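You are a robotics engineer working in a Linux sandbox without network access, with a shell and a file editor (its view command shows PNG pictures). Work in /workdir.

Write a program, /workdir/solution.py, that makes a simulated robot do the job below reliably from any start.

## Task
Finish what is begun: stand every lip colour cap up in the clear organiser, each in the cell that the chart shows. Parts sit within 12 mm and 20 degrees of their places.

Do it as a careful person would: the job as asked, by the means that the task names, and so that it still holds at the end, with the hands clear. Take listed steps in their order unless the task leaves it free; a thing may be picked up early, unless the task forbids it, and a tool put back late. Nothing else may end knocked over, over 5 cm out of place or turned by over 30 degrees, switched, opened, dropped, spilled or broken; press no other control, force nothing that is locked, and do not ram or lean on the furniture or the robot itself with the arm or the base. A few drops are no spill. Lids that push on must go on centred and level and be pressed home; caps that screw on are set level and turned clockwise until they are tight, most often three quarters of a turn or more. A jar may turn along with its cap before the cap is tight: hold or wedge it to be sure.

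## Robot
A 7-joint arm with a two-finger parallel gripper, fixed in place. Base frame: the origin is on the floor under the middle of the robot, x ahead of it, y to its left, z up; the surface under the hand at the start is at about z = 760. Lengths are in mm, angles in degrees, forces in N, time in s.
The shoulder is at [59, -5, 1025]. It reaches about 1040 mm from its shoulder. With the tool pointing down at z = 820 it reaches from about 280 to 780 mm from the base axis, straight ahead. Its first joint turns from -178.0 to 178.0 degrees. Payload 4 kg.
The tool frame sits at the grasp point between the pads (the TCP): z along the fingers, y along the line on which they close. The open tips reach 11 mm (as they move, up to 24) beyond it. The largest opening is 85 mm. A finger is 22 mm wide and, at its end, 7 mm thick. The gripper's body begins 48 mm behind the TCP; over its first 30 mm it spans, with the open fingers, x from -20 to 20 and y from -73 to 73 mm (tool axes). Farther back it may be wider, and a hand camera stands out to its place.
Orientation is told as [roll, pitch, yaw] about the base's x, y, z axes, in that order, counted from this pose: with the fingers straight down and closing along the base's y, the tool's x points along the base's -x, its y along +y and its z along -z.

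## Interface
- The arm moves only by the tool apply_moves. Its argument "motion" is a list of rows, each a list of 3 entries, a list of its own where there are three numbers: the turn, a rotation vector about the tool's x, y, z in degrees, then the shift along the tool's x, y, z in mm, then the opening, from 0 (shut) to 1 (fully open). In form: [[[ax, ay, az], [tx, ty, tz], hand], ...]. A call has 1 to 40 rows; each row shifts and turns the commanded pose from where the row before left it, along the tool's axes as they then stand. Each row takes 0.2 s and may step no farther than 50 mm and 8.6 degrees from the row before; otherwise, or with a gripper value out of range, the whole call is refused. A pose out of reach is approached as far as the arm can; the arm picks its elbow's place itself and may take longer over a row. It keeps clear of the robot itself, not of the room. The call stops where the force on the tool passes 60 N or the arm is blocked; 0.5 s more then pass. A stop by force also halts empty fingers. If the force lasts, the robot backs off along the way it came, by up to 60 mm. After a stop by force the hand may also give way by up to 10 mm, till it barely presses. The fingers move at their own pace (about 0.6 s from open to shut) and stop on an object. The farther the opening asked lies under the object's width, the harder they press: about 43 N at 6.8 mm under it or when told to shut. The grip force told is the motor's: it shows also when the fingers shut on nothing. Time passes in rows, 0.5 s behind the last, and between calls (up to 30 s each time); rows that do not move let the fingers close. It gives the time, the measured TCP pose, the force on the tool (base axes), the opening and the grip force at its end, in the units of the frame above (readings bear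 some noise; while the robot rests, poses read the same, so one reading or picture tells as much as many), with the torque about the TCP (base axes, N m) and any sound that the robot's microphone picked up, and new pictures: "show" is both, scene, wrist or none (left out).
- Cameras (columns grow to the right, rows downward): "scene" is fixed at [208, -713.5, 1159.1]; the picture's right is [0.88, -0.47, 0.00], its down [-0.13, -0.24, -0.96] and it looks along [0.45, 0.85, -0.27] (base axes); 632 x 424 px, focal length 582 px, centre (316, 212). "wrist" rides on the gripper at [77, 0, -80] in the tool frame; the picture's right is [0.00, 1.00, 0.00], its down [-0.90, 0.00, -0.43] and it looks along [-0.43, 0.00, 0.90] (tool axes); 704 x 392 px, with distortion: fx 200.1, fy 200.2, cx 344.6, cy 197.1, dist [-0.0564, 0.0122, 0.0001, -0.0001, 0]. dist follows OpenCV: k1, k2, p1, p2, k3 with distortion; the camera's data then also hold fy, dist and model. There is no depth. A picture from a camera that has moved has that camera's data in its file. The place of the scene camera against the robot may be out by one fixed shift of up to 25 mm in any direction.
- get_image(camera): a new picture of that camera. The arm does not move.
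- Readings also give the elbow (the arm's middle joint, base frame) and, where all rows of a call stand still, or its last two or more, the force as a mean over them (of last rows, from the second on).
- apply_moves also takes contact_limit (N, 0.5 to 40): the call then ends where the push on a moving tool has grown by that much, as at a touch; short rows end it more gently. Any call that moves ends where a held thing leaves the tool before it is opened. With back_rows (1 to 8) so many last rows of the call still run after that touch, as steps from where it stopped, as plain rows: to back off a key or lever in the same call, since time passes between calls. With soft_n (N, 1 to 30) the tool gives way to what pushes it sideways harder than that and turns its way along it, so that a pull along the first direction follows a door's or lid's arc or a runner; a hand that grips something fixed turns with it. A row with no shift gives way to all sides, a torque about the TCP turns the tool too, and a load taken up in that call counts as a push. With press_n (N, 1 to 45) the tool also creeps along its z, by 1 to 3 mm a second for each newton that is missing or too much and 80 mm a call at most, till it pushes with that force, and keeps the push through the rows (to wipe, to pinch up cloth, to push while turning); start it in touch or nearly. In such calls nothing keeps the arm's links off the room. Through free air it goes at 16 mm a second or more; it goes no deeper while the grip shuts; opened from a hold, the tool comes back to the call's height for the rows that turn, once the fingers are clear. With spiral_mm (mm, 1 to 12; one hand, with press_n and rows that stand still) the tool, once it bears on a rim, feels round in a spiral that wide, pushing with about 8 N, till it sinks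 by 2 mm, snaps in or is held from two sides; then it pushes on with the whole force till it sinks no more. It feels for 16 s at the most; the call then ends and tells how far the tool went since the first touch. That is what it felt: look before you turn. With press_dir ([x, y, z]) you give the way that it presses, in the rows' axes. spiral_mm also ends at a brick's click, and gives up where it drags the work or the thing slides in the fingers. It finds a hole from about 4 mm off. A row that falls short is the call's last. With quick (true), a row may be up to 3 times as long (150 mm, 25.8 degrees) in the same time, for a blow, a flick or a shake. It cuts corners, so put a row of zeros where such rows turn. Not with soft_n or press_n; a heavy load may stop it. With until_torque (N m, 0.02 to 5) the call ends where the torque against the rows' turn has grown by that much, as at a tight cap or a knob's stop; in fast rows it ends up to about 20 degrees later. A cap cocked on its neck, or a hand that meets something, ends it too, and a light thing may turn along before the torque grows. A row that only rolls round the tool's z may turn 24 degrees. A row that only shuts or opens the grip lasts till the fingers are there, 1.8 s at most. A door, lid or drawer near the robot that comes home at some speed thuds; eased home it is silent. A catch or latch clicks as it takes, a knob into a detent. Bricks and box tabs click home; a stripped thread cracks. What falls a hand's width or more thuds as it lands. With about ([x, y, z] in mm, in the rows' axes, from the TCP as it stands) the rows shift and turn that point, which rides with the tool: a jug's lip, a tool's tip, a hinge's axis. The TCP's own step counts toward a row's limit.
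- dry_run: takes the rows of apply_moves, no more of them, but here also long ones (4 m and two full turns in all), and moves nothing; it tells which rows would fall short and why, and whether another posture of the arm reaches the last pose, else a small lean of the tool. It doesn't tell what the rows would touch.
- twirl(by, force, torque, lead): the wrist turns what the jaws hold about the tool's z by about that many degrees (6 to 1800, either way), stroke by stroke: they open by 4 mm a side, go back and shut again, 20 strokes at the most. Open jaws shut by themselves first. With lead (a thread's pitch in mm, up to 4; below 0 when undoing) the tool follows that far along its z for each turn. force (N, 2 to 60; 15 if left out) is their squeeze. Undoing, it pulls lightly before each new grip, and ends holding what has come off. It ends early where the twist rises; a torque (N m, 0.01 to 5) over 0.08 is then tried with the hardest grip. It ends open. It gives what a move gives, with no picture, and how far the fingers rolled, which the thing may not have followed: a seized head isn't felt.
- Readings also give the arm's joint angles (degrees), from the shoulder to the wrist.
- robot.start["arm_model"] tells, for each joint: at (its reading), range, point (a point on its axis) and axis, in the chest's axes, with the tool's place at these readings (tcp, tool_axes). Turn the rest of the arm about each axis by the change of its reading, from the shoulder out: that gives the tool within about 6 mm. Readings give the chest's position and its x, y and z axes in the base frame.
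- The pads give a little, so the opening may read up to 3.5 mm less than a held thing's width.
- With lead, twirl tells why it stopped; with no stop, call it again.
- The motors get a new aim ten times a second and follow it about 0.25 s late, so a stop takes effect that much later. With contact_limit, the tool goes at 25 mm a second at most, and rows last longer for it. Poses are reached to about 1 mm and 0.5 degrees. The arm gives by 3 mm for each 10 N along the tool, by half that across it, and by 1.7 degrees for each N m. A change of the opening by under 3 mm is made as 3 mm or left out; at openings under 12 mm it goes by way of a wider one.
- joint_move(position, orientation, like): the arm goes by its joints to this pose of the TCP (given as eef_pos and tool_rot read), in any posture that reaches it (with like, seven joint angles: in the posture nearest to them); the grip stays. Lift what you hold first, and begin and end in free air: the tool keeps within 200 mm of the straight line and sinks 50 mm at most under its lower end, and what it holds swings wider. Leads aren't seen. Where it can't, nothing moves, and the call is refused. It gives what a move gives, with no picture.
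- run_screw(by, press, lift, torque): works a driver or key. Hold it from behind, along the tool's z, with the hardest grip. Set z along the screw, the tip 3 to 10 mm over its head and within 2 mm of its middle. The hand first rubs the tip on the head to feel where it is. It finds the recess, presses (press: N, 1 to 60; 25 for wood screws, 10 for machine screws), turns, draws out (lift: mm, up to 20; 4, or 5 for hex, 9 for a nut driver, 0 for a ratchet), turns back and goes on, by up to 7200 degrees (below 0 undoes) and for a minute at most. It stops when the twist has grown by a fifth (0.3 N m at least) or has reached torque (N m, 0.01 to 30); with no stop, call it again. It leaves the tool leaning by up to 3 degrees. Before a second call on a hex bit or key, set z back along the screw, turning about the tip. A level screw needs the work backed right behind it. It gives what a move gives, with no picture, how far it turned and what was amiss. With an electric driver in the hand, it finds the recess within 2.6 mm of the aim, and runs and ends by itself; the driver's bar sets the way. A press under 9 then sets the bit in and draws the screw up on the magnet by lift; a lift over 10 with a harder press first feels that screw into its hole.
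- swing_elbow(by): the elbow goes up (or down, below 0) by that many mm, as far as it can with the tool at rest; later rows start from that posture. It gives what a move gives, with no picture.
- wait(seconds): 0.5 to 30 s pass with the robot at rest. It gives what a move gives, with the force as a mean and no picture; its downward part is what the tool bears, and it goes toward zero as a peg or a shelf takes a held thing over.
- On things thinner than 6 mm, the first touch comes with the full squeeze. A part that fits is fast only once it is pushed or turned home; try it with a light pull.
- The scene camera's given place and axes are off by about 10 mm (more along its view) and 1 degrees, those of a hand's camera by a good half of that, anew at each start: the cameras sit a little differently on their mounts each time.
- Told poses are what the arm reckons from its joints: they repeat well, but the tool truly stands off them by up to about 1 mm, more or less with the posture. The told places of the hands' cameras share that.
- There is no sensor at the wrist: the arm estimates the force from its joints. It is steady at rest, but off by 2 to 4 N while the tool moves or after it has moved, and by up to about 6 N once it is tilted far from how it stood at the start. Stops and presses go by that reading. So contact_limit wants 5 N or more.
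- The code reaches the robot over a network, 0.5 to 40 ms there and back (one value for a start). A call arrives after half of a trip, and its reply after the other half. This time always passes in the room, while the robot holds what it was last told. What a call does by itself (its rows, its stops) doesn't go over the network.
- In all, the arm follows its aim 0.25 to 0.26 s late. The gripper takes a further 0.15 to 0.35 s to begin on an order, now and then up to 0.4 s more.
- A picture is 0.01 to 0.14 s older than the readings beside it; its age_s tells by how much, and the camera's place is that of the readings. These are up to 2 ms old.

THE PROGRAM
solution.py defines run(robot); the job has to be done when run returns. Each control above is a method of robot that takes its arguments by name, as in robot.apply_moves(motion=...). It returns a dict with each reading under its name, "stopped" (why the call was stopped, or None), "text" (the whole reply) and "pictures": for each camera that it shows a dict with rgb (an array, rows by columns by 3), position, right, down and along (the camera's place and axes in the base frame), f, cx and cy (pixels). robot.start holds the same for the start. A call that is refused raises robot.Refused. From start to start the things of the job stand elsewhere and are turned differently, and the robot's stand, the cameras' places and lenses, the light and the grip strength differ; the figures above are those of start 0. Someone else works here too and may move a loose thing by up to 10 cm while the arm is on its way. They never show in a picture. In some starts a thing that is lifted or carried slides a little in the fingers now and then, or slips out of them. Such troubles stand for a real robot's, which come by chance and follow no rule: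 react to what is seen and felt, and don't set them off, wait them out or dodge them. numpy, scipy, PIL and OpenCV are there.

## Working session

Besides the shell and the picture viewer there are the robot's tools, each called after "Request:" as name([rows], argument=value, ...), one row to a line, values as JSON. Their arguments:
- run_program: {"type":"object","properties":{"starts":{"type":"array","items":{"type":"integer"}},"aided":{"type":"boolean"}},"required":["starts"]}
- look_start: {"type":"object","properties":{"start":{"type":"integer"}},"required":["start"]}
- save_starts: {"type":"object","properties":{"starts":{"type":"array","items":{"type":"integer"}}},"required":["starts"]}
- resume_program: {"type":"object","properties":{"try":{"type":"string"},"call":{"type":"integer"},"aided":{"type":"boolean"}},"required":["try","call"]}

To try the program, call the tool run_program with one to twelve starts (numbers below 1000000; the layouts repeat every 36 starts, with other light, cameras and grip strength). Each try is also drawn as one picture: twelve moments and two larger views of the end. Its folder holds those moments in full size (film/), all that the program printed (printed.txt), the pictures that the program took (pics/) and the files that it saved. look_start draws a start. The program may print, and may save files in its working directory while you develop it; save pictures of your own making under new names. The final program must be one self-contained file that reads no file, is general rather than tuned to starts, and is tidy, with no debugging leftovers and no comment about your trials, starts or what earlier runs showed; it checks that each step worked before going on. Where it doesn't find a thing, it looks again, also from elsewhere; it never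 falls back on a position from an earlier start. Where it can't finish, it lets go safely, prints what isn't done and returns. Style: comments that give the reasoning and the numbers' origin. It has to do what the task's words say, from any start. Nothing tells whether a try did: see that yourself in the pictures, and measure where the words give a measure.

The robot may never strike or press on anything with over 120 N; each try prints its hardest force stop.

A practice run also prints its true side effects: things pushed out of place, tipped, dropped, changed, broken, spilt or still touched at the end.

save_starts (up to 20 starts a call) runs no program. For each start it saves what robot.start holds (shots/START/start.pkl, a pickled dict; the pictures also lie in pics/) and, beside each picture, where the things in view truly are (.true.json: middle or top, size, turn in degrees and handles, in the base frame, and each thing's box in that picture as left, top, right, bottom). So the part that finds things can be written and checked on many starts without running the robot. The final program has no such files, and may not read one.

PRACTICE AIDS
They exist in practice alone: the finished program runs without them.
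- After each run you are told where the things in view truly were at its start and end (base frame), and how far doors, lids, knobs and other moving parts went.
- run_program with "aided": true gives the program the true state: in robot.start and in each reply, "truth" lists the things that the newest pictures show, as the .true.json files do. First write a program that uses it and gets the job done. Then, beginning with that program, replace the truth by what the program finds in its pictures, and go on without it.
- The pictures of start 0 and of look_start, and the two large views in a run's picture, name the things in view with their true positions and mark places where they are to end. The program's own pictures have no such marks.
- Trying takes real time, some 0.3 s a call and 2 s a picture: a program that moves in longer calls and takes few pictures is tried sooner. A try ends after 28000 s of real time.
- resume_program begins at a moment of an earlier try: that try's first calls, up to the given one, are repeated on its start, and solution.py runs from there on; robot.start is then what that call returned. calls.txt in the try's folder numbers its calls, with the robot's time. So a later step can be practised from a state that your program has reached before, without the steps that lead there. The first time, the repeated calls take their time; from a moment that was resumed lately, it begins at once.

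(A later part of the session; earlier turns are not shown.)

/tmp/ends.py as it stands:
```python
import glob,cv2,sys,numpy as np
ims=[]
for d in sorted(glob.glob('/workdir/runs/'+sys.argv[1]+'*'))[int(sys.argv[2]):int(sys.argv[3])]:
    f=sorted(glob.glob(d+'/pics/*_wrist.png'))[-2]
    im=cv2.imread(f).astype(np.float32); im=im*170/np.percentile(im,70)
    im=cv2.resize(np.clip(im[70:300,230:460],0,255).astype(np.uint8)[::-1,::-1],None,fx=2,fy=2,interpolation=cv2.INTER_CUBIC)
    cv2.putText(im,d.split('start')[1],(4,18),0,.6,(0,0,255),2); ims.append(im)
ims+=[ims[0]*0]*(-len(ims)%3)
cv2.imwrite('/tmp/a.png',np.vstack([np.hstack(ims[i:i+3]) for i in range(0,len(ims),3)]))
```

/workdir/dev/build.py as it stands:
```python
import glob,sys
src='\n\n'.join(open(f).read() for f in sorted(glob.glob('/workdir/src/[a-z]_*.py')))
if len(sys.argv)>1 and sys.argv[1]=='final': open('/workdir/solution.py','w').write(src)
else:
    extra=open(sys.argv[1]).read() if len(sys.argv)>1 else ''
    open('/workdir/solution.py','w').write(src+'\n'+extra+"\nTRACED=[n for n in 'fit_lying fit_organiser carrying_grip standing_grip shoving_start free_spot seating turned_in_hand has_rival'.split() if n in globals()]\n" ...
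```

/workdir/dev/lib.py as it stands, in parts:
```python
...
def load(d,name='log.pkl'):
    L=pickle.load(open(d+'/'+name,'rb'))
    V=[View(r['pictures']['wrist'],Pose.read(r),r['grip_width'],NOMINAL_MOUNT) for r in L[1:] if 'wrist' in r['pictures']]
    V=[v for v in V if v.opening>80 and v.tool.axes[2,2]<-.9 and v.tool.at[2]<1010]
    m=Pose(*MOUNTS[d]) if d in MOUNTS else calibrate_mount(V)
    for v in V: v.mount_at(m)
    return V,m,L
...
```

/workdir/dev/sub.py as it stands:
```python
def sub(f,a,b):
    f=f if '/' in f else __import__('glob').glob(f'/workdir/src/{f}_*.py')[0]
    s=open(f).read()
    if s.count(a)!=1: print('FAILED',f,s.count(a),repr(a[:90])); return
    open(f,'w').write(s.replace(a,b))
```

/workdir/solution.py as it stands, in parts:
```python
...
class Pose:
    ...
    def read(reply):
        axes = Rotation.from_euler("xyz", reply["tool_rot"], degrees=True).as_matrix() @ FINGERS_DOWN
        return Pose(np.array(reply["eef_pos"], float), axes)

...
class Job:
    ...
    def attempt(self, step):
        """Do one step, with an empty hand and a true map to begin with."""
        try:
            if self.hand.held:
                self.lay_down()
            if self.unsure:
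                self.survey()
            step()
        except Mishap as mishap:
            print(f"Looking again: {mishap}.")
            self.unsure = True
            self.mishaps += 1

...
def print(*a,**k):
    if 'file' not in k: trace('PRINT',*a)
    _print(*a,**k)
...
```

```bash
cd /workdir; cat > /tmp/ed.py <<'EOF'
exec(open('/workdir/dev/sub.py').read())
sub('k','''        except Mishap as mishap:
            print(f"Looking again''','''        except (Mishap, self.hand.robot.Refused) as mishap:
            print(f"Looking again''')
EOF
python /tmp/ed.py; rm -rf /tmp/src_028; cp -r src /tmp/src_028; cp dev/e_tubes.tpl /tmp/e_028.tpl; python dev/build.py final; python -m pyflakes solution.py 2>&1 | head; python -c "import ast;ast.parse(open('solution.py').read())"; wc solution.py; awk 'length>120' solution.py; grep -n -i -E "open\(|pickle|truth|debug|trial|TODO|\bstart [0-9]|\bruns?\b" solution.py
```

```text
python3.13: No module named pyflakes
 1883 12347 99537 solution.py
1882:def run(robot):
```

Request:
run_program(starts=[1009,1011,1013,1015,1016,1017,1019,1020,1022,1023,1024], aided=false)

```text
start 1009: the program ran to its end; ended at 1612 s after 660 calls; force stops 0; side effects: none; picture: runs/028_start1009/film.png
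truly, at the start (base frame, mm): clear lipstick organiser middle [747.0, 14.0, 791.0], turned -91.0 degrees; black lipstick middle [580.0, 79.0, 770.0], turned -179.0 degrees; pale pink lemon-print lip gloss middle [661.0, 9.0, 769.0], turned 76.0 degrees; lilac-cap lip gloss middle [669.0, -117.0, 769.0], turned 22.0 degrees; peach lemon-print lip gloss middle [748.0, -141.0, 769.0], turned -97.0 degrees; square pink lipstick middle [721.0, -157.0, 771.0], turned -98.0 degrees; gold-cap lip gloss middle [776.0, -197.0, 768.0], turned -79.0 degrees; crusted cream lip oil middle [733.0, 231.0, 768.0], turned 81.0 degrees; silver-cap lip gloss middle [688.0, -68.0, 768.0], turned 24.0 degrees; purple lip cream middle [611.0, -125.0, 768.0], turned -26.0 degrees; coral and pink lip tint middle [670.0, 65.0, 768.0], turned -161.0 degrees; flower-cap lip gloss middle [656.0, 51.0, 767.0], turned 15.0 degrees; red-striped lip tint middle [681.0, -96.0, 769.0], turned 24.0 degrees; crusted white lip tint middle [737.0, 212.0, 766.0], turned 82.0 degrees; clear pink lip gloss middle [759.0, -94.0, 768.0], turned -96.0 degrees; short pink black-cap lip gloss middle [722.0, 174.0, 768.0], turned 83.0 degrees
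truly, at the end (base frame, mm): clear lipstick organiser middle [749.0, 14.0, 791.0], turned -90.0 degrees; black lipstick middle [713.0, 76.0, 776.0], turned -108.0 degrees; pale pink lemon-print lip gloss middle [712.0, 52.0, 786.0], turned -94.0 degrees; lilac-cap lip gloss middle [711.0, 28.0, 788.0], turned -92.0 degrees; peach lemon-print lip gloss middle [711.0, 2.0, 788.0], turned -113.0 degrees; square pink lipstick middle [711.0, -24.0, 776.0], turned -91.0 degrees; gold-cap lip gloss middle [712.0, -47.0, 789.0], turned -105.0 degrees; silver-cap lip gloss middle [737.0, 53.0, 803.0], turned -153.0 degrees; purple lip cream middle [738.0, 28.0, 808.0], turned -131.0 degrees; coral and pink lip tint middle [737.0, 1.0, 807.0], turned -110.0 degrees; red-striped lip tint middle [738.0, -48.0, 789.0], turned -78.0 degrees; crusted white lip tint middle [763.0, 76.0, 813.0], turned -137.0 degrees; clear pink lip gloss middle [762.0, 52.0, 823.0], turned -92.0 degrees; long red black-cap lip gloss middle [761.0, 3.0, 813.0], turned -61.0 degrees; frosted-cap lip tint middle [761.0, -22.0, 824.0], turned -91.0 degrees; pink-cap lip gloss middle [761.0, -50.0, 825.0], turned -97.0 degrees
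Looking again: long, black cap was hemmed in.
Looking again: short, black cap was hemmed in.
Looking again: cream, crusted was hemmed in.
Looking again: red stripes was hemmed in.
All lip colours stand in their cells.

start 1011: the program ran to its end; ended at 1737 s after 696 calls; force stops 0; side effects: none; picture: runs/028_start1011/film.png
truly, at the start (base frame, mm): clear lipstick organiser middle [697.0, -36.0, 791.0], turned -91.0 degrees; black lipstick middle [512.0, -17.0, 770.0], turned -165.0 degrees; pale pink lemon-print lip gloss middle [611.0, -41.0, 769.0], turned 76.0 degrees; lilac-cap lip gloss middle [619.0, -167.0, 769.0], turned 22.0 degrees; peach lemon-print lip gloss middle [698.0, -191.0, 769.0], turned -97.0 degrees; square pink lipstick middle [609.0, -240.0, 771.0], turned -89.0 degrees; gold-cap lip gloss middle [778.0, -240.0, 768.0], turned -98.0 degrees; crusted cream lip oil middle [683.0, 181.0, 768.0], turned 81.0 degrees; silver-cap lip gloss middle [638.0, -118.0, 768.0], turned 24.0 degrees; purple lip cream middle [567.0, -179.0, 768.0], turned -1.0 degrees; coral and pink lip tint middle [620.0, 15.0, 768.0], turned -161.0 degrees; flower-cap lip gloss middle [606.0, 1.0, 767.0], turned 15.0 degrees; red-striped lip tint middle [631.0, -146.0, 769.0], turned 24.0 degrees; crusted white lip tint middle [687.0, 162.0, 766.0], turned 82.0 degrees; clear pink lip gloss middle [709.0, -144.0, 768.0], turned -96.0 degrees; short pink black-cap lip gloss middle [672.0, 124.0, 768.0], turned 83.0 degrees
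truly, at the end (base frame, mm): clear lipstick organiser middle [697.0, -36.0, 791.0], turned -91.0 degrees; black lipstick middle [661.0, 26.0, 776.0], turned -110.0 degrees; pale pink lemon-print lip gloss middle [661.0, 2.0, 786.0], turned -93.0 degrees; lilac-cap lip gloss middle [661.0, -22.0, 788.0], turned -140.0 degrees; peach lemon-print lip gloss middle [659.0, -49.0, 788.0], turned -95.0 degrees; square pink lipstick middle [659.0, -72.0, 776.0], turned -91.0 degrees; gold-cap lip gloss middle [659.0, -98.0, 789.0], turned -90.0 degrees; purple lip cream middle [685.0, -23.0, 808.0], turned -116.0 degrees; coral and pink lip tint middle [684.0, -46.0, 807.0], turned -137.0 degrees; red-striped lip tint middle [683.0, -99.0, 789.0], turned -101.0 degrees; clear pink lip gloss middle [709.0, 0.0, 823.0], turned -96.0 degrees; frosted-cap lip tint middle [707.0, -73.0, 824.0], turned -133.0 degrees; pink-cap lip gloss middle [708.0, -101.0, 825.0], turned -95.0 degrees; square beige lip gloss middle [736.0, 1.0, 831.0], turned -92.0 degrees; tulip-top lip gloss middle [735.0, -25.0, 831.0], turned -91.0 degrees; slim red lip gloss middle [734.0, -50.0, 831.0], turned -91.0 degrees
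Looking again: long, black cap was hemmed in.
Looking again: short, black cap was hemmed in.
Looking again: long, black cap was hemmed in.
Looking again: long, black cap was hemmed in.
Looking again: slim white, crusted was hemmed in.
All lip colours stand in their cells.

start 1013: the program ran to its end; ended at 1514 s after 625 calls; force stops 0; side effects: none; picture: runs/028_start1013/film.png
truly, at the start (base frame, mm): clear lipstick organiser middle [697.0, -36.0, 791.0], turned -91.0 degrees; black lipstick middle [545.0, 72.0, 770.0], turned -173.0 degrees; pale pink lemon-print lip gloss middle [611.0, -41.0, 769.0], turned 76.0 degrees; lilac-cap lip gloss middle [619.0, -167.0, 769.0], turned 23.0 degrees; peach lemon-print lip gloss middle [699.0, -190.0, 769.0], turned -97.0 degrees; square pink lipstick middle [598.0, -231.0, 771.0], turned -98.0 degrees; gold-cap lip gloss middle [729.0, -256.0, 768.0], turned -70.0 degrees; crusted cream lip oil middle [683.0, 181.0, 768.0], turned 81.0 degrees; silver-cap lip gloss middle [638.0, -118.0, 768.0], turned 24.0 degrees; purple lip cream middle [558.0, -142.0, 768.0], turned -26.0 degrees; coral and pink lip tint middle [620.0, 15.0, 768.0], turned -161.0 degrees; flower-cap lip gloss middle [606.0, 2.0, 767.0], turned 16.0 degrees; red-striped lip tint middle [631.0, -145.0, 769.0], turned 24.0 degrees; crusted white lip tint middle [687.0, 162.0, 766.0], turned 82.0 degrees; clear pink lip gloss middle [709.0, -144.0, 768.0], turned -96.0 degrees; short pink black-cap lip gloss middle [672.0, 125.0, 768.0], turned 83.0 degrees
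truly, at the end (base frame, mm): clear lipstick organiser middle [697.0, -36.0, 791.0], turned -91.0 degrees; black lipstick middle [662.0, 27.0, 776.0], turned -110.0 degrees; pale pink lemon-print lip gloss middle [660.0, 1.0, 786.0], turned -89.0 degrees; lilac-cap lip gloss middle [660.0, -23.0, 788.0], turned -93.0 degrees; peach lemon-print lip gloss middle [660.0, -48.0, 788.0], turned -96.0 degrees; square pink lipstick middle [658.0, -73.0, 776.0], turned -92.0 degrees; gold-cap lip gloss middle [658.0, -97.0, 789.0], turned -92.0 degrees; silver-cap lip gloss middle [685.0, 5.0, 803.0], turned -91.0 degrees; purple lip cream middle [685.0, -23.0, 808.0], turned -121.0 degrees; coral and pink lip tint middle [683.0, -48.0, 807.0], turned -92.0 degrees; red-striped lip tint middle [683.0, -99.0, 789.0], turned -136.0 degrees; clear pink lip gloss middle [710.0, 2.0, 823.0], turned -94.0 degrees; long red black-cap lip gloss middle [709.0, -49.0, 813.0], turned -73.0 degrees; frosted-cap lip tint middle [709.0, -72.0, 824.0], turned -102.0 degrees; pink-cap lip gloss middle [708.0, -99.0, 825.0], turned -94.0 degrees; square silver lip gloss middle [736.0, 26.0, 829.0], turned -91.0 degrees
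Looking again: short, black cap was hemmed in.
Looking again: long, black cap was hemmed in.
Looking again: long, black cap was hemmed in.
All lip colours stand in their cells.

start 1015: the program ran to its end; ended at 1810 s after 738 calls; force stops 0; side effects: none; picture: runs/028_start1015/film.png
truly, at the start (base frame, mm): clear lipstick organiser middle [735.0, -92.0, 791.0], turned -90.0 degrees; black lipstick middle [519.0, -53.0, 770.0], turned -170.0 degrees; pale pink lemon-print lip gloss middle [611.0, -91.0, 769.0], turned 76.0 degrees; lilac-cap lip gloss middle [619.0, -217.0, 769.0], turned 22.0 degrees; peach lemon-print lip gloss middle [698.0, -241.0, 769.0], turned -97.0 degrees; square pink lipstick middle [589.0, -283.0, 771.0], turned -103.0 degrees; gold-cap lip gloss middle [801.0, -273.0, 768.0], turned -91.0 degrees; crusted cream lip oil middle [689.0, 132.0, 768.0], turned 80.0 degrees; silver-cap lip gloss middle [638.0, -168.0, 768.0], turned 24.0 degrees; purple lip cream middle [547.0, -190.0, 768.0], turned 0.0 degrees; coral and pink lip tint middle [620.0, -35.0, 768.0], turned -161.0 degrees; flower-cap lip gloss middle [606.0, -49.0, 767.0], turned 15.0 degrees; red-striped lip tint middle [631.0, -196.0, 769.0], turned 24.0 degrees; crusted white lip tint middle [687.0, 112.0, 766.0], turned 82.0 degrees; clear pink lip gloss middle [709.0, -194.0, 768.0], turned -96.0 degrees; short pink black-cap lip gloss middle [672.0, 74.0, 768.0], turned 83.0 degrees
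truly, at the end (base frame, mm): clear lipstick organiser middle [734.0, -93.0, 791.0], turned -90.0 degrees; black lipstick middle [697.0, -30.0, 776.0], turned -112.0 degrees; pale pink lemon-print lip gloss middle [698.0, -55.0, 786.0], turned -91.0 degrees; lilac-cap lip gloss middle [697.0, -79.0, 788.0], turned -80.0 degrees; peach lemon-print lip gloss middle [698.0, -105.0, 788.0], turned -152.0 degrees; square pink lipstick middle [697.0, -131.0, 776.0], turned -91.0 degrees; gold-cap lip gloss middle [698.0, -155.0, 789.0], turned -90.0 degrees; crusted cream lip oil middle [722.0, -30.0, 796.0], turned -117.0 degrees; silver-cap lip gloss middle [721.0, -54.0, 803.0], turned -82.0 degrees; purple lip cream middle [722.0, -81.0, 808.0], turned -145.0 degrees; coral and pink lip tint middle [721.0, -106.0, 807.0], turned -88.0 degrees; crusted white lip tint middle [746.0, -30.0, 813.0], turned 96.0 degrees; clear pink lip gloss middle [747.0, -53.0, 823.0], turned -92.0 degrees; short pink black-cap lip gloss middle [747.0, -79.0, 806.0], turned -118.0 degrees; pink-cap lip gloss middle [746.0, -157.0, 825.0], turned -90.0 degrees; square silver lip gloss middle [772.0, -30.0, 829.0], turned -90.0 degrees
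Looking again: long, black cap was hemmed in.
Looking again: short, black cap was hemmed in.
Looking again: long, black cap was hemmed in.
Looking again: long, black cap slipped out of the fingers.
Looking again: dark red, grey cap slipped out of the fingers.
Looking again: dark red, grey cap slipped out of the fingers.
Looking again: peach, lemon slipped out of the fingers.
All lip colours stand in their cells.

start 1016: the program ran to its end; ended at 1522 s after 637 calls; force stops 0; side effects: none; picture: runs/028_start1016/film.png
truly, at the start (base frame, mm): clear lipstick organiser middle [697.0, 64.0, 791.0], turned -91.0 degrees; black lipstick middle [517.0, 40.0, 770.0], turned -174.0 degrees; pale pink lemon-print lip gloss middle [611.0, 59.0, 769.0], turned 76.0 degrees; lilac-cap lip gloss middle [619.0, -67.0, 769.0], turned 23.0 degrees; peach lemon-print lip gloss middle [699.0, -90.0, 769.0], turned -97.0 degrees; square pink lipstick middle [664.0, -151.0, 771.0], turned -96.0 degrees; gold-cap lip gloss middle [784.0, -164.0, 768.0], turned -88.0 degrees; crusted cream lip oil middle [683.0, 281.0, 768.0], turned 81.0 degrees; silver-cap lip gloss middle [638.0, -18.0, 768.0], turned 24.0 degrees; purple lip cream middle [581.0, -23.0, 768.0], turned -13.0 degrees; coral and pink lip tint middle [620.0, 115.0, 768.0], turned -161.0 degrees; flower-cap lip gloss middle [606.0, 102.0, 767.0], turned 16.0 degrees; red-striped lip tint middle [631.0, -45.0, 769.0], turned 24.0 degrees; crusted white lip tint middle [687.0, 262.0, 766.0], turned 82.0 degrees; clear pink lip gloss middle [709.0, -44.0, 768.0], turned -96.0 degrees; short pink black-cap lip gloss middle [672.0, 225.0, 768.0], turned 83.0 degrees
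truly, at the end (base frame, mm): clear lipstick organiser middle [698.0, 64.0, 791.0], turned -91.0 degrees; black lipstick middle [662.0, 128.0, 776.0], turned -109.0 degrees; pale pink lemon-print lip gloss middle [662.0, 102.0, 786.0], turned -91.0 degrees; lilac-cap lip gloss middle [661.0, 77.0, 788.0], turned -88.0 degrees; peach lemon-print lip gloss middle [660.0, 52.0, 788.0], turned -93.0 degrees; square pink lipstick middle [660.0, 27.0, 776.0], turned -90.0 degrees; gold-cap lip gloss middle [660.0, 3.0, 789.0], turned -90.0 degrees; crusted cream lip oil middle [686.0, 127.0, 796.0], turned -18.0 degrees; silver-cap lip gloss middle [687.0, 105.0, 803.0], turned -89.0 degrees; purple lip cream middle [686.0, 77.0, 808.0], turned -141.0 degrees; coral and pink lip tint middle [686.0, 53.0, 807.0], turned -108.0 degrees; flower-cap lip gloss middle [685.0, 23.0, 804.0], turned -89.0 degrees; crusted white lip tint middle [712.0, 125.0, 813.0], turned -58.0 degrees; clear pink lip gloss middle [711.0, 102.0, 823.0], turned -87.0 degrees; short pink black-cap lip gloss middle [712.0, 78.0, 806.0], turned -115.0 degrees; long red black-cap lip gloss middle [710.0, 52.0, 813.0], turned -93.0 degrees
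Looking again: long, black cap was hemmed in.
All lip colours stand in their cells.

start 1017: the program ran to its end; ended at 1406 s after 586 calls; force stops 0; side effects: none; picture: runs/028_start1017/film.png
truly, at the start (base frame, mm): clear lipstick organiser middle [697.0, -36.0, 791.0], turned -91.0 degrees; black lipstick middle [537.0, 1.0, 770.0], turned 177.0 degrees; pale pink lemon-print lip gloss middle [611.0, -41.0, 769.0], turned 76.0 degrees; lilac-cap lip gloss middle [623.0, -199.0, 769.0], turned 17.0 degrees; peach lemon-print lip gloss middle [698.0, -191.0, 769.0], turned -97.0 degrees; square pink lipstick middle [671.0, -207.0, 771.0], turned -98.0 degrees; gold-cap lip gloss middle [707.0, -260.0, 768.0], turned -80.0 degrees; crusted cream lip oil middle [683.0, 181.0, 768.0], turned 81.0 degrees; silver-cap lip gloss middle [638.0, -118.0, 768.0], turned 24.0 degrees; purple lip cream middle [581.0, -123.0, 768.0], turned -13.0 degrees; coral and pink lip tint middle [620.0, 15.0, 768.0], turned -161.0 degrees; flower-cap lip gloss middle [606.0, 2.0, 767.0], turned 19.0 degrees; red-striped lip tint middle [631.0, -146.0, 769.0], turned 24.0 degrees; crusted white lip tint middle [687.0, 162.0, 766.0], turned 82.0 degrees; clear pink lip gloss middle [709.0, -144.0, 768.0], turned -96.0 degrees; short pink black-cap lip gloss middle [672.0, 124.0, 768.0], turned 83.0 degrees
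truly, at the end (base frame, mm): clear lipstick organiser middle [697.0, -36.0, 791.0], turned -91.0 degrees; black lipstick middle [662.0, 27.0, 776.0], turned -113.0 degrees; pale pink lemon-print lip gloss middle [660.0, 1.0, 786.0], turned -93.0 degrees; lilac-cap lip gloss middle [660.0, -23.0, 788.0], turned -93.0 degrees; peach lemon-print lip gloss middle [660.0, -47.0, 788.0], turned -112.0 degrees; square pink lipstick middle [659.0, -74.0, 776.0], turned -92.0 degrees; gold-cap lip gloss middle [659.0, -97.0, 789.0], turned -90.0 degrees; silver-cap lip gloss middle [685.0, 3.0, 803.0], turned -65.0 degrees; purple lip cream middle [684.0, -23.0, 808.0], turned -141.0 degrees; coral and pink lip tint middle [685.0, -49.0, 807.0], turned -82.0 degrees; flower-cap lip gloss middle [683.0, -76.0, 804.0], turned -90.0 degrees; red-striped lip tint middle [682.0, -98.0, 789.0], turned -111.0 degrees; clear pink lip gloss middle [710.0, 2.0, 823.0], turned -89.0 degrees; long red black-cap lip gloss middle [710.0, -51.0, 813.0], turned -28.0 degrees; frosted-cap lip tint middle [709.0, -76.0, 824.0], turned -101.0 degrees; pink-cap lip gloss middle [709.0, -100.0, 825.0], turned -94.0 degrees
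Looking again: short, black cap was hemmed in.
All lip colours stand in their cells.

start 1019: the program ran to its end; ended at 1682 s after 698 calls; force stops 0; side effects: none; picture: runs/028_start1019/film.png
truly, at the start (base frame, mm): clear lipstick organiser middle [713.0, -38.0, 791.0], turned -92.0 degrees; black lipstick middle [543.0, 23.0, 770.0], turned 180.0 degrees; pale pink lemon-print lip gloss middle [611.0, -41.0, 769.0], turned 76.0 degrees; lilac-cap lip gloss middle [517.0, -91.0, 769.0], turned 40.0 degrees; peach lemon-print lip gloss middle [699.0, -190.0, 769.0], turned -97.0 degrees; square pink lipstick middle [630.0, -229.0, 771.0], turned -107.0 degrees; gold-cap lip gloss middle [735.0, -250.0, 768.0], turned -85.0 degrees; crusted cream lip oil middle [683.0, 181.0, 768.0], turned 81.0 degrees; silver-cap lip gloss middle [638.0, -118.0, 768.0], turned 24.0 degrees; purple lip cream middle [572.0, -128.0, 768.0], turned -6.0 degrees; coral and pink lip tint middle [620.0, 15.0, 768.0], turned -161.0 degrees; flower-cap lip gloss middle [606.0, 2.0, 767.0], turned 16.0 degrees; red-striped lip tint middle [631.0, -145.0, 769.0], turned 24.0 degrees; crusted white lip tint middle [687.0, 162.0, 766.0], turned 82.0 degrees; clear pink lip gloss middle [709.0, -144.0, 768.0], turned -96.0 degrees; short pink black-cap lip gloss middle [672.0, 125.0, 768.0], turned 83.0 degrees
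truly, at the end (base frame, mm): clear lipstick organiser middle [713.0, -38.0, 791.0], turned -92.0 degrees; black lipstick middle [679.0, 28.0, 776.0], turned -116.0 degrees; pale pink lemon-print lip gloss middle [679.0, 1.0, 786.0], turned -92.0 degrees; lilac-cap lip gloss middle [676.0, -22.0, 788.0], turned -94.0 degrees; peach lemon-print lip gloss middle [677.0, -49.0, 788.0], turned -109.0 degrees; square pink lipstick middle [675.0, -74.0, 776.0], turned -93.0 degrees; gold-cap lip gloss middle [675.0, -99.0, 789.0], turned -92.0 degrees; silver-cap lip gloss middle [704.0, 3.0, 803.0], turned -62.0 degrees; purple lip cream middle [703.0, -23.0, 808.0], turned -121.0 degrees; coral and pink lip tint middle [702.0, -49.0, 807.0], turned -162.0 degrees; red-striped lip tint middle [699.0, -100.0, 789.0], turned -108.0 degrees; clear pink lip gloss middle [729.0, -3.0, 823.0], turned -92.0 degrees; frosted-cap lip tint middle [725.0, -73.0, 824.0], turned -116.0 degrees; pink-cap lip gloss middle [724.0, -99.0, 825.0], turned -96.0 degrees; square silver lip gloss middle [754.0, 23.0, 829.0], turned -92.0 degrees; tulip-top lip gloss middle [751.0, -27.0, 831.0], turned -92.0 degrees
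Looking again: short, black cap was hemmed in.
Looking again: short, black cap slipped out of the fingers.
Looking again: long, black cap was hemmed in.
Looking again: slim white, crusted was hemmed in.
Looking again: coral and pink slipped out of the fingers.
All lip colours stand in their cells.

start 1020: the program ran to its end; ended at 1519 s after 613 calls; force stops 0; side effects: none; picture: runs/028_start1020/film.png
truly, at the start (base frame, mm): clear lipstick organiser middle [697.0, 14.0, 791.0], turned -91.0 degrees; black lipstick middle [534.0, 43.0, 770.0], turned 156.0 degrees; pale pink lemon-print lip gloss middle [611.0, 9.0, 769.0], turned 76.0 degrees; lilac-cap lip gloss middle [619.0, -117.0, 769.0], turned 23.0 degrees; peach lemon-print lip gloss middle [766.0, -174.0, 769.0], turned -80.0 degrees; square pink lipstick middle [671.0, -157.0, 771.0], turned -98.0 degrees; gold-cap lip gloss middle [648.0, -194.0, 768.0], turned -101.0 degrees; crusted cream lip oil middle [683.0, 231.0, 768.0], turned 81.0 degrees; silver-cap lip gloss middle [638.0, -68.0, 768.0], turned 24.0 degrees; purple lip cream middle [564.0, -121.0, 768.0], turned 24.0 degrees; coral and pink lip tint middle [620.0, 65.0, 768.0], turned -161.0 degrees; flower-cap lip gloss middle [606.0, 52.0, 767.0], turned 16.0 degrees; red-striped lip tint middle [631.0, -95.0, 769.0], turned 24.0 degrees; crusted white lip tint middle [687.0, 212.0, 766.0], turned 82.0 degrees; clear pink lip gloss middle [709.0, -94.0, 768.0], turned -96.0 degrees; short pink black-cap lip gloss middle [672.0, 175.0, 768.0], turned 83.0 degrees
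truly, at the end (base frame, mm): clear lipstick organiser middle [698.0, 14.0, 791.0], turned -91.0 degrees; black lipstick middle [663.0, 78.0, 776.0], turned -109.0 degrees; pale pink lemon-print lip gloss middle [661.0, 53.0, 786.0], turned -101.0 degrees; lilac-cap lip gloss middle [661.0, 27.0, 788.0], turned -89.0 degrees; peach lemon-print lip gloss middle [660.0, 3.0, 788.0], turned -108.0 degrees; square pink lipstick middle [660.0, -23.0, 776.0], turned -92.0 degrees; gold-cap lip gloss middle [660.0, -47.0, 789.0], turned -102.0 degrees; crusted cream lip oil middle [685.0, 77.0, 796.0], turned 56.0 degrees; purple lip cream middle [687.0, 26.0, 808.0], turned -129.0 degrees; coral and pink lip tint middle [685.0, 2.0, 807.0], turned -109.0 degrees; crusted white lip tint middle [711.0, 76.0, 813.0], turned -138.0 degrees; clear pink lip gloss middle [710.0, 51.0, 823.0], turned -92.0 degrees; frosted-cap lip tint middle [709.0, -22.0, 824.0], turned -100.0 degrees; pink-cap lip gloss middle [709.0, -50.0, 825.0], turned -147.0 degrees; square silver lip gloss middle [737.0, 76.0, 829.0], turned -91.0 degrees; square beige lip gloss middle [735.0, 50.0, 831.0], turned -91.0 degrees
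Looking again: short, black cap was hemmed in.
Looking again: long, black cap was hemmed in.
All lip colours stand in their cells.

start 1022: the program ran to its end; ended at 1324 s after 548 calls; force stops 0; side effects: none; picture: runs/028_start1022/film.png
truly, at the start (base frame, mm): clear lipstick organiser middle [697.0, -36.0, 791.0], turned -91.0 degrees; black lipstick middle [516.0, 43.0, 770.0], turned -161.0 degrees; pale pink lemon-print lip gloss middle [611.0, -41.0, 769.0], turned 76.0 degrees; lilac-cap lip gloss middle [625.0, -223.0, 769.0], turned 13.0 degrees; peach lemon-print lip gloss middle [698.0, -191.0, 769.0], turned -97.0 degrees; square pink lipstick middle [671.0, -207.0, 771.0], turned -98.0 degrees; gold-cap lip gloss middle [688.0, -255.0, 768.0], turned -85.0 degrees; crusted cream lip oil middle [683.0, 181.0, 768.0], turned 81.0 degrees; silver-cap lip gloss middle [638.0, -118.0, 768.0], turned 24.0 degrees; purple lip cream middle [557.0, -127.0, 768.0], turned -9.0 degrees; coral and pink lip tint middle [620.0, 15.0, 768.0], turned -161.0 degrees; flower-cap lip gloss middle [606.0, 1.0, 767.0], turned 15.0 degrees; red-striped lip tint middle [631.0, -146.0, 769.0], turned 24.0 degrees; crusted white lip tint middle [576.0, 171.0, 766.0], turned 96.0 degrees; clear pink lip gloss middle [709.0, -144.0, 768.0], turned -96.0 degrees; short pink black-cap lip gloss middle [562.0, 100.0, 768.0], turned 82.0 degrees
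truly, at the end (base frame, mm): clear lipstick organiser middle [698.0, -36.0, 791.0], turned -91.0 degrees; black lipstick middle [662.0, 27.0, 776.0], turned -114.0 degrees; pale pink lemon-print lip gloss middle [661.0, 3.0, 786.0], turned -94.0 degrees; lilac-cap lip gloss middle [661.0, -22.0, 788.0], turned -93.0 degrees; peach lemon-print lip gloss middle [661.0, -47.0, 788.0], turned -112.0 degrees; square pink lipstick middle [659.0, -73.0, 776.0], turned -90.0 degrees; gold-cap lip gloss middle [659.0, -97.0, 789.0], turned -107.0 degrees; silver-cap lip gloss middle [688.0, 3.0, 803.0], turned -81.0 degrees; purple lip cream middle [686.0, -24.0, 808.0], turned -131.0 degrees; coral and pink lip tint middle [685.0, -49.0, 807.0], turned -72.0 degrees; red-striped lip tint middle [685.0, -97.0, 789.0], turned -73.0 degrees; clear pink lip gloss middle [710.0, 1.0, 823.0], turned -62.0 degrees; frosted-cap lip tint middle [710.0, -73.0, 824.0], turned -92.0 degrees; pink-cap lip gloss middle [709.0, -100.0, 825.0], turned -94.0 degrees; square silver lip gloss middle [736.0, 26.0, 829.0], turned -91.0 degrees; square beige lip gloss middle [735.0, 1.0, 831.0], turned -91.0 degrees
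All lip colours stand in their cells.

start 1023: the program ran to its end; ended at 1992 s after 821 calls; force stops 0; side effects: none; picture: runs/028_start1023/film.png
truly, at the start (base frame, mm): clear lipstick organiser middle [697.0, 64.0, 791.0], turned -91.0 degrees; black lipstick middle [524.0, 93.0, 770.0], turned -172.0 degrees; pale pink lemon-print lip gloss middle [611.0, 59.0, 769.0], turned 76.0 degrees; lilac-cap lip gloss middle [607.0, -120.0, 769.0], turned 1.0 degrees; peach lemon-print lip gloss middle [699.0, -91.0, 769.0], turned -97.0 degrees; square pink lipstick middle [803.0, -114.0, 771.0], turned -92.0 degrees; gold-cap lip gloss middle [721.0, -162.0, 768.0], turned -85.0 degrees; crusted cream lip oil middle [683.0, 281.0, 768.0], turned 81.0 degrees; silver-cap lip gloss middle [638.0, -18.0, 768.0], turned 24.0 degrees; purple lip cream middle [578.0, -44.0, 768.0], turned -1.0 degrees; coral and pink lip tint middle [620.0, 115.0, 768.0], turned -161.0 degrees; flower-cap lip gloss middle [578.0, 124.0, 767.0], turned 16.0 degrees; red-striped lip tint middle [631.0, -46.0, 769.0], turned 24.0 degrees; crusted white lip tint middle [687.0, 262.0, 766.0], turned 82.0 degrees; clear pink lip gloss middle [709.0, -44.0, 768.0], turned -96.0 degrees; short pink black-cap lip gloss middle [672.0, 224.0, 768.0], turned 83.0 degrees
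truly, at the end (base frame, mm): clear lipstick organiser middle [697.0, 64.0, 791.0], turned -91.0 degrees; black lipstick middle [661.0, 127.0, 776.0], turned -112.0 degrees; pale pink lemon-print lip gloss middle [661.0, 102.0, 786.0], turned 99.0 degrees; lilac-cap lip gloss middle [659.0, 77.0, 788.0], turned -102.0 degrees; peach lemon-print lip gloss middle [660.0, 52.0, 788.0], turned -102.0 degrees; square pink lipstick middle [658.0, 26.0, 776.0], turned -92.0 degrees; gold-cap lip gloss middle [658.0, 2.0, 789.0], turned -152.0 degrees; purple lip cream middle [685.0, 78.0, 808.0], turned -75.0 degrees; coral and pink lip tint middle [684.0, 52.0, 807.0], turned -112.0 degrees; red-striped lip tint middle [683.0, 1.0, 789.0], turned -90.0 degrees; clear pink lip gloss middle [710.0, 102.0, 823.0], turned -94.0 degrees; short pink black-cap lip gloss middle [710.0, 77.0, 806.0], turned -143.0 degrees; long red black-cap lip gloss middle [710.0, 51.0, 813.0], turned 119.0 degrees; frosted-cap lip tint middle [709.0, 28.0, 824.0], turned -101.0 degrees; pink-cap lip gloss middle [707.0, -1.0, 825.0], turned -94.0 degrees; square beige lip gloss middle [735.0, 100.0, 831.0], turned -91.0 degrees
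Looking again: long, black cap was hemmed in.
Looking again: short, black cap was hemmed in.
Looking again: long, black cap was hemmed in.
Looking again: something is in the way of cream, crusted at its cell.
Looking again: all purple slipped out of the fingers.
Looking again: pale pink, lemon slipped out of the fingers.
Looking again: pale pink, lemon looks like another from close by.
Looking again: pale pink, lemon looks like another from close by.
Looking again: brown, gold cap slipped out of the fingers.
All lip colours stand in their cells.

start 1024: the program ran to its end; ended at 1748 s after 713 calls; force stops 0; side effects: none; picture: runs/028_start1024/film.png
truly, at the start (base frame, mm): clear lipstick organiser middle [697.0, -36.0, 791.0], turned -91.0 degrees; black lipstick middle [537.0, 55.0, 770.0], turned -173.0 degrees; pale pink lemon-print lip gloss middle [611.0, -41.0, 769.0], turned 76.0 degrees; lilac-cap lip gloss middle [619.0, -167.0, 769.0], turned 22.0 degrees; peach lemon-print lip gloss middle [680.0, -199.0, 769.0], turned -93.0 degrees; square pink lipstick middle [643.0, -254.0, 771.0], turned -86.0 degrees; gold-cap lip gloss middle [766.0, -257.0, 768.0], turned -75.0 degrees; crusted cream lip oil middle [683.0, 181.0, 768.0], turned 81.0 degrees; silver-cap lip gloss middle [638.0, -118.0, 768.0], turned 24.0 degrees; purple lip cream middle [554.0, -166.0, 768.0], turned -27.0 degrees; coral and pink lip tint middle [620.0, 15.0, 768.0], turned -161.0 degrees; flower-cap lip gloss middle [606.0, 1.0, 767.0], turned 15.0 degrees; red-striped lip tint middle [631.0, -146.0, 769.0], turned 24.0 degrees; crusted white lip tint middle [687.0, 162.0, 766.0], turned 82.0 degrees; clear pink lip gloss middle [709.0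, -144.0, 768.0], turned -96.0 degrees; short pink black-cap lip gloss middle [672.0, 124.0, 768.0], turned 83.0 degrees
truly, at the end (base frame, mm): clear lipstick organiser middle [706.0, -33.0, 791.0], turned -88.0 degrees; black lipstick middle [668.0, 27.0, 776.0], turned -103.0 degrees; pale pink lemon-print lip gloss middle [667.0, 3.0, 786.0], turned -88.0 degrees; lilac-cap lip gloss middle [668.0, -22.0, 788.0], turned -79.0 degrees; peach lemon-print lip gloss middle [669.0, -46.0, 788.0], turned -109.0 degrees; square pink lipstick middle [670.0, -72.0, 776.0], turned -88.0 degrees; gold-cap lip gloss middle [672.0, -97.0, 789.0], turned -95.0 degrees; silver-cap lip gloss middle [692.0, 5.0, 803.0], turned -59.0 degrees; purple lip cream middle [693.0, -21.0, 808.0], turned -118.0 degrees; coral and pink lip tint middle [694.0, -45.0, 807.0], turned -140.0 degrees; red-striped lip tint middle [695.0, -96.0, 789.0], turned -103.0 degrees; frosted-cap lip tint middle [720.0, -69.0, 824.0], turned -89.0 degrees; pink-cap lip gloss middle [720.0, -98.0, 825.0], turned -92.0 degrees; square silver lip gloss middle [741.0, 30.0, 829.0], turned -88.0 degrees; square beige lip gloss middle [743.0, 6.0, 831.0], turned 2.0 degrees; tulip-top lip gloss middle [743.0, -20.0, 831.0], turned -88.0 degrees
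Looking again: square beige slipped out of the fingers.
Looking again: short, black cap was hemmed in.
Looking again: red stripes was hemmed in.
Looking again: red stripes was hemmed in.
Looking again: red stripes was hemmed in.
Looking again: red, silver cap slipped out of the fingers.
Looking again: brown, gold cap slipped out of the fingers.
All lip colours stand in their cells.
```

```bash
cd /workdir; python /tmp/ends.py 028 0 6; cp /tmp/a.png /tmp/a1.png; python /tmp/ends.py 028 6 12; ls runs/028_start1024; grep -B9 -A3 "#260 " runs/027_start377/trace.txt | cut -c1-190; echo; grep -B9 -A3 "#378 " runs/027_start393/trace.txt | cut -c1-190;  grep -B7 -A2 "#425 " runs/027_start377/trace.txt | cut -c1-190
```

```text
calls.txt
film
film.png
pics
printed.txt
solution.py
>>> Job.refit <red stripes [618.3 -27.7 769. ] h114.2 z0.00>
     fit_lying -> (<red, silver cap [628.8  -2.4 767.5] h113.2 z0.00>, 0.85, 1.26, 1.00) 0.0s
     fit_lying -> (<red stripes [619.1 -26.5 769. ] h113.8 z0.00>, 0.72, 1.37, 1.00) 0.0s
    Job.refit -> <red stripes [619.1 -26.5 769. ] h113.8 z0.00> 0.0s
    carrying_grip -> G(P[613.6 -22.7 785. ][  0.    0.  113.8] w19.0 room-3.0 cost5.3) 0.8s
   Job.aim -> (<red stripes [619.1 -26.5 769. ] h113.8 z0.00>, G(P[613.6 -22.7 785. ][  0.    0.  113.8] w19.0 room-3.0 cost5.3), .) 1.1s
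>> Job.take <red stripes [619.1 -26.5 769. ] h113.8 z0.00> G(P[613.6 -22.7 785. ][  0.    0.  113.8] w19.0 room-3.0 cost5.3)
   #258 apply w959 c629 [613.3, -22.4, 811.8] [-0.1, 0.2, 113.7] F [0.6, -0.4, -2.1] g 18.9 0.0 J [ -2  46   2  82  -1  52 -63]   
   #259 apply w961 c631 [614.7, -22.7, 792.5] [-0.4, 0.1, 113.7] F [-0.4, 0.2, -0.3] g 18.9 0.1 J [ -2  48   2  82  -2  49 -62]  STOP stopped in row 7: the force on the tool changed by as mu
   #260 apply w967 c633 [613.4, -22.7, 829.6] [-0.3, 0.2, 113.7] F [0.1, -0.8, -2.3] g 31.7 0.1 J [ -1  45   2  81  -2  54 -63]   
PRINT Looking again: red stripes was hemmed in.
> Job.survey 
   Route.plan -> ((P[613.4 -22.7 854.6][ -0.3   0.2 113.7]), [-32.3  12.8 -15.1 110.3  -4.5  38.4  21.1], (P[ 500. -120.  975.][  0.  20. 180.])) 0.2s

>>> Job.refit <red stripes [619.6 -76.4 769. ] h113.4 z0.00>
     fit_lying -> (<red, silver cap [631.2 -49.3 767.5] h117.6 z0.00>, 0.77, 0.92, 1.02) 0.0s
     fit_lying -> (<red stripes [618.9 -76.3 769. ] h113.8 z0.00>, 0.76, 1.17, 1.02) 0.0s
    Job.refit -> <red stripes [618.9 -76.3 769. ] h113.8 z0.00> 0.0s
    carrying_grip -> G(P[626.3 -98.  785. ][  0.    0.  113.8] w22.0 room-0.0 cost2.5) 0.7s
   Job.aim -> (<red stripes [618.9 -76.3 769. ] h113.8 z0.00>, G(P[626.3 -98.  785. ][  0.    0.  113.8] w22.0 room-0.0 cost2.5), .) 1.0s
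>> Job.take <red stripes [618.9 -76.3 769. ] h113.8 z0.00> G(P[626.3 -98.  785. ][  0.    0.  113.8] w22.0 room-0.0 cost2.5)
   #376 apply w1381 c908 [626.3, -98.0, 811.6] [-0.4, 0.1, 113.5] F [0.1, -1.1, -0.4] g 21.6 0.0 J [-10  49   1  76  -1  54 -56]   
   #377 apply w1385 c910 [627.9, -97.5, 794.0] [-0.5, 0.1, 113.9] F [-1.7, -1.6, -0.3] g 21.6 0.1 J [-10  50   1  77  -1  52 -56]  STOP stopped in row 7: the force on the tool changed by as 
   #378 apply w1390 c912 [626.9, -97.3, 830.5] [0.1, 0.2, 113.9] F [-1.3, -0.7, -0.5] g 54.5 0.0 J [ -9  48   1  75  -1  58 -56]   
PRINT Looking again: red stripes was hemmed in.
> Job.survey 
   Route.plan -> ((P[626.9 -97.3 855.5][  0.1   0.2 113.9]), [-36.6  18.4 -11.  102.3  -8.1  42.   31.9], (P[ 520. -190.  975.][  0.  20. 180.])) 0.2s
     fit_lying -> (<red, silver cap [634.3   1.3 767.5] h122.6 z0.00>, 0.83, 1.13, 1.00) 0.0s
    Job.refit -> <red, silver cap [634.3   1.3 767.5] h122.6 z0.00> 0.0s
    carrying_grip -> G(P[619.8  23.9 786.8][  0.   12.  122.6] w23.0 room3.0 cost-0.4) 0.1s
   Job.aim -> (<red, silver cap [634.3   1.3 767.5] h122.6 z0.00>, G(P[619.8  23.9 786.8][  0.   12.  122.6] w23.0 room3.0 cost-0.4), .) 0.5s
>> Job.take <red, silver cap [634.3   1.3 767.5] h122.6 z0.00> G(P[619.8  23.9 786.8][  0.   12.  122.6] w23.0 room3.0 cost-0.4)
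   #423 apply w1540 c1024 [619.7, 23.2, 812.0] [0.0, 11.7, 122.4] F [0.3, -0.3, -1.8] g 23.7 0.0 J [ 12  45   7  87   8  44 -71]   
   #424 apply w1542 c1026 [620.2, 23.9, 787.1] [0.1, 12.1, 122.8] F [-0.3, -1.4, -2.8] g 23.7 0.0 J [ 13  47   8  88   9  40 -72]   
   #425 apply w1544 c1027 [619.9, 23.7, 787.1] [0.2, 12.2, 122.7] F [-0.3, -1.8, -2.4] g 15.2 40.3 J [ 13  47   8  88   9  41 -72]   
   #426 apply w1550 c1028 [619.9, 24.4, 832.0] [0.1, 12.1, 122.8] F [-0.1, -2.2, -1.3] g 15.2 40.6 J [ 13  43   7  86   8  46 -70] PIC  
> Job.lay_down 
```

View /tmp/a1.png

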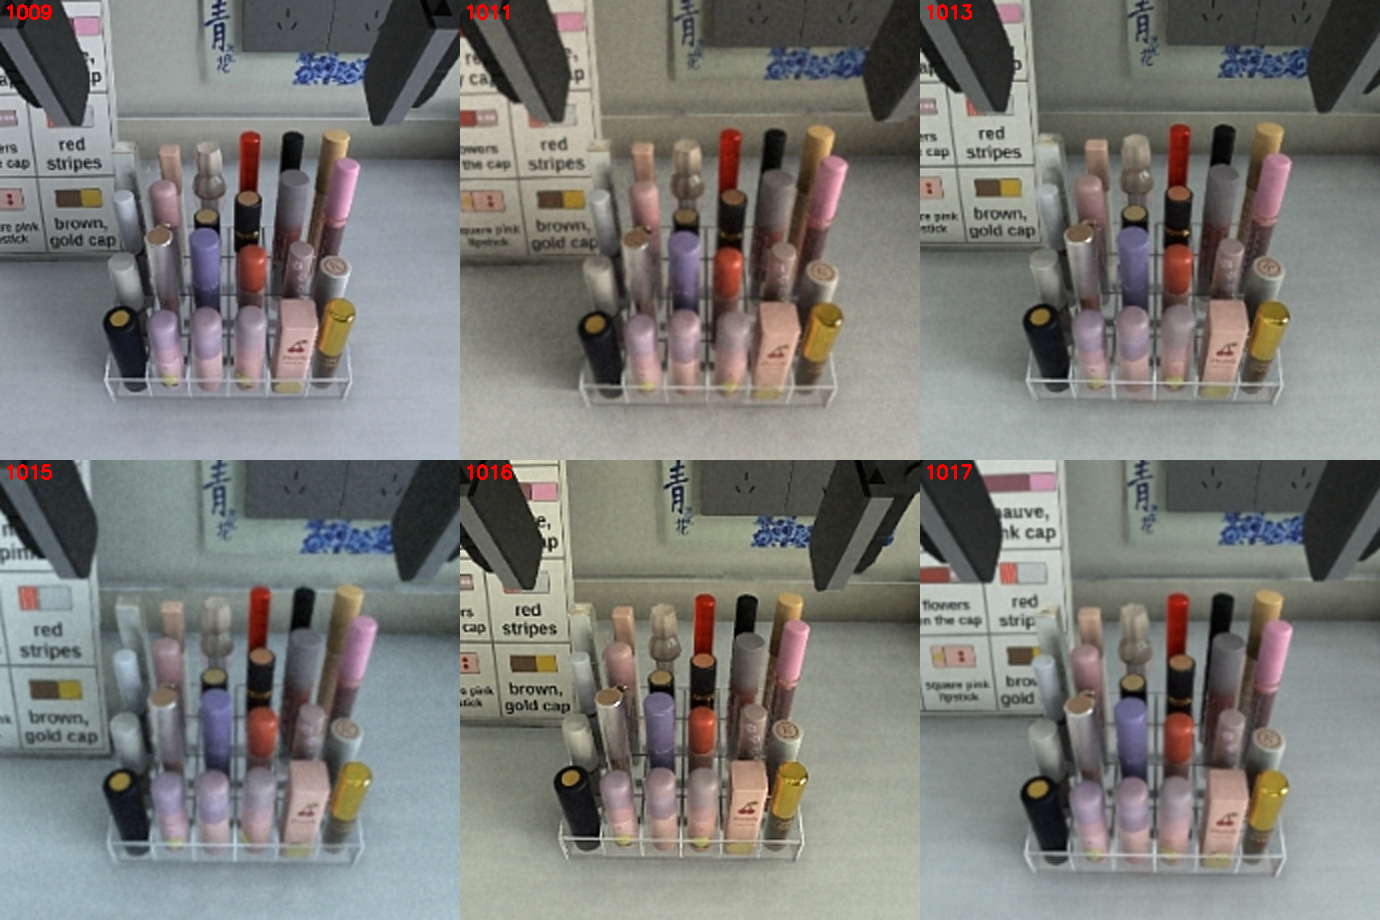

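View /tmp/a.png

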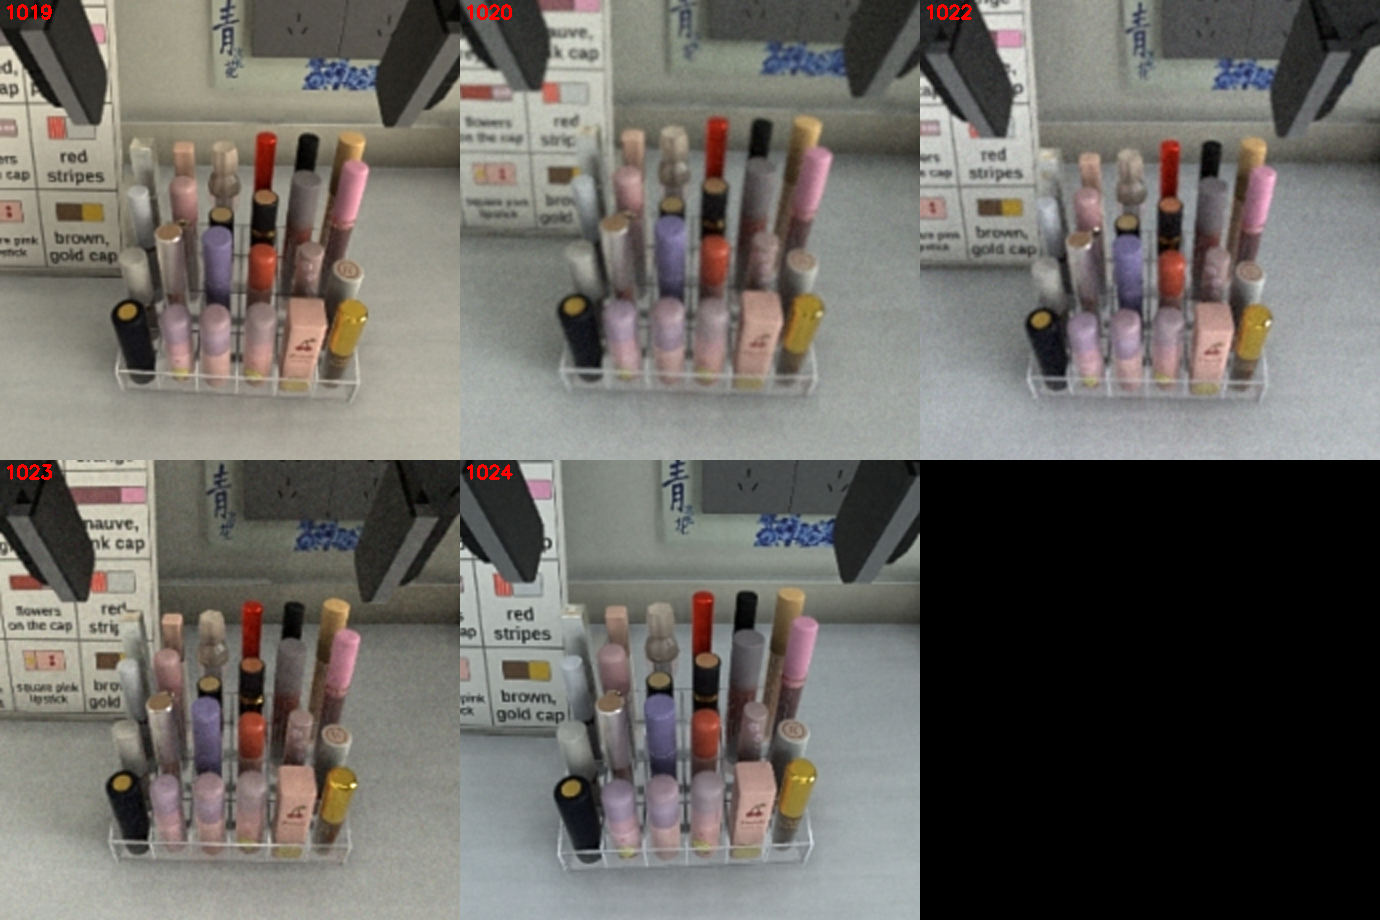

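```bash
cd /workdir; python - <<'EOF'
import cv2,numpy as np
o=[]
for s in (1024,1017):
    im=cv2.imread(f'runs/028_start{s}/film.png'); print(im.shape)
    o.append(np.hstack([cv2.resize(im[720:880,220:400],None,fx=3.5,fy=3.5,interpolation=cv2.INTER_CUBIC),cv2.resize(im[770:930,850:1030],None,fx=3.5,fy=3.5,interpolation=cv2.INTER_CUBIC)]))
cv2.imwrite('/tmp/a.png',np.vstack(o))
EOF
python - <<'EOF'
import json
d=json.load(open('/workdir/shots/3/pics/000_scene.true.json')); print({k:(v if k!='things' else v[:2]) for k,v in d.items()})
EOF
```

```text
(1000, 1280, 3)
(1000, 1280, 3)
{'time_s': 0.0, 'things': [{'name': 'clear lipstick organiser', 'centre': [697.0, -36.0, 791.0], 'size': [152.0, 102.0, 63.0], 'yaw': -91.0, 'tilt': 0, 'foot_top_z': [760.0, 823.0], 'box': [311, 256, 432, 341]}, {'name': 'black lipstick', 'centre': [512.0, -17.0, 770.0], 'size': [20.0, 20.0, 27.0], 'yaw': -165.0, 'tilt': 90, 'foot_top_z': [757.0, 783.0], 'box': [235, 327, 254, 346]}]}
```

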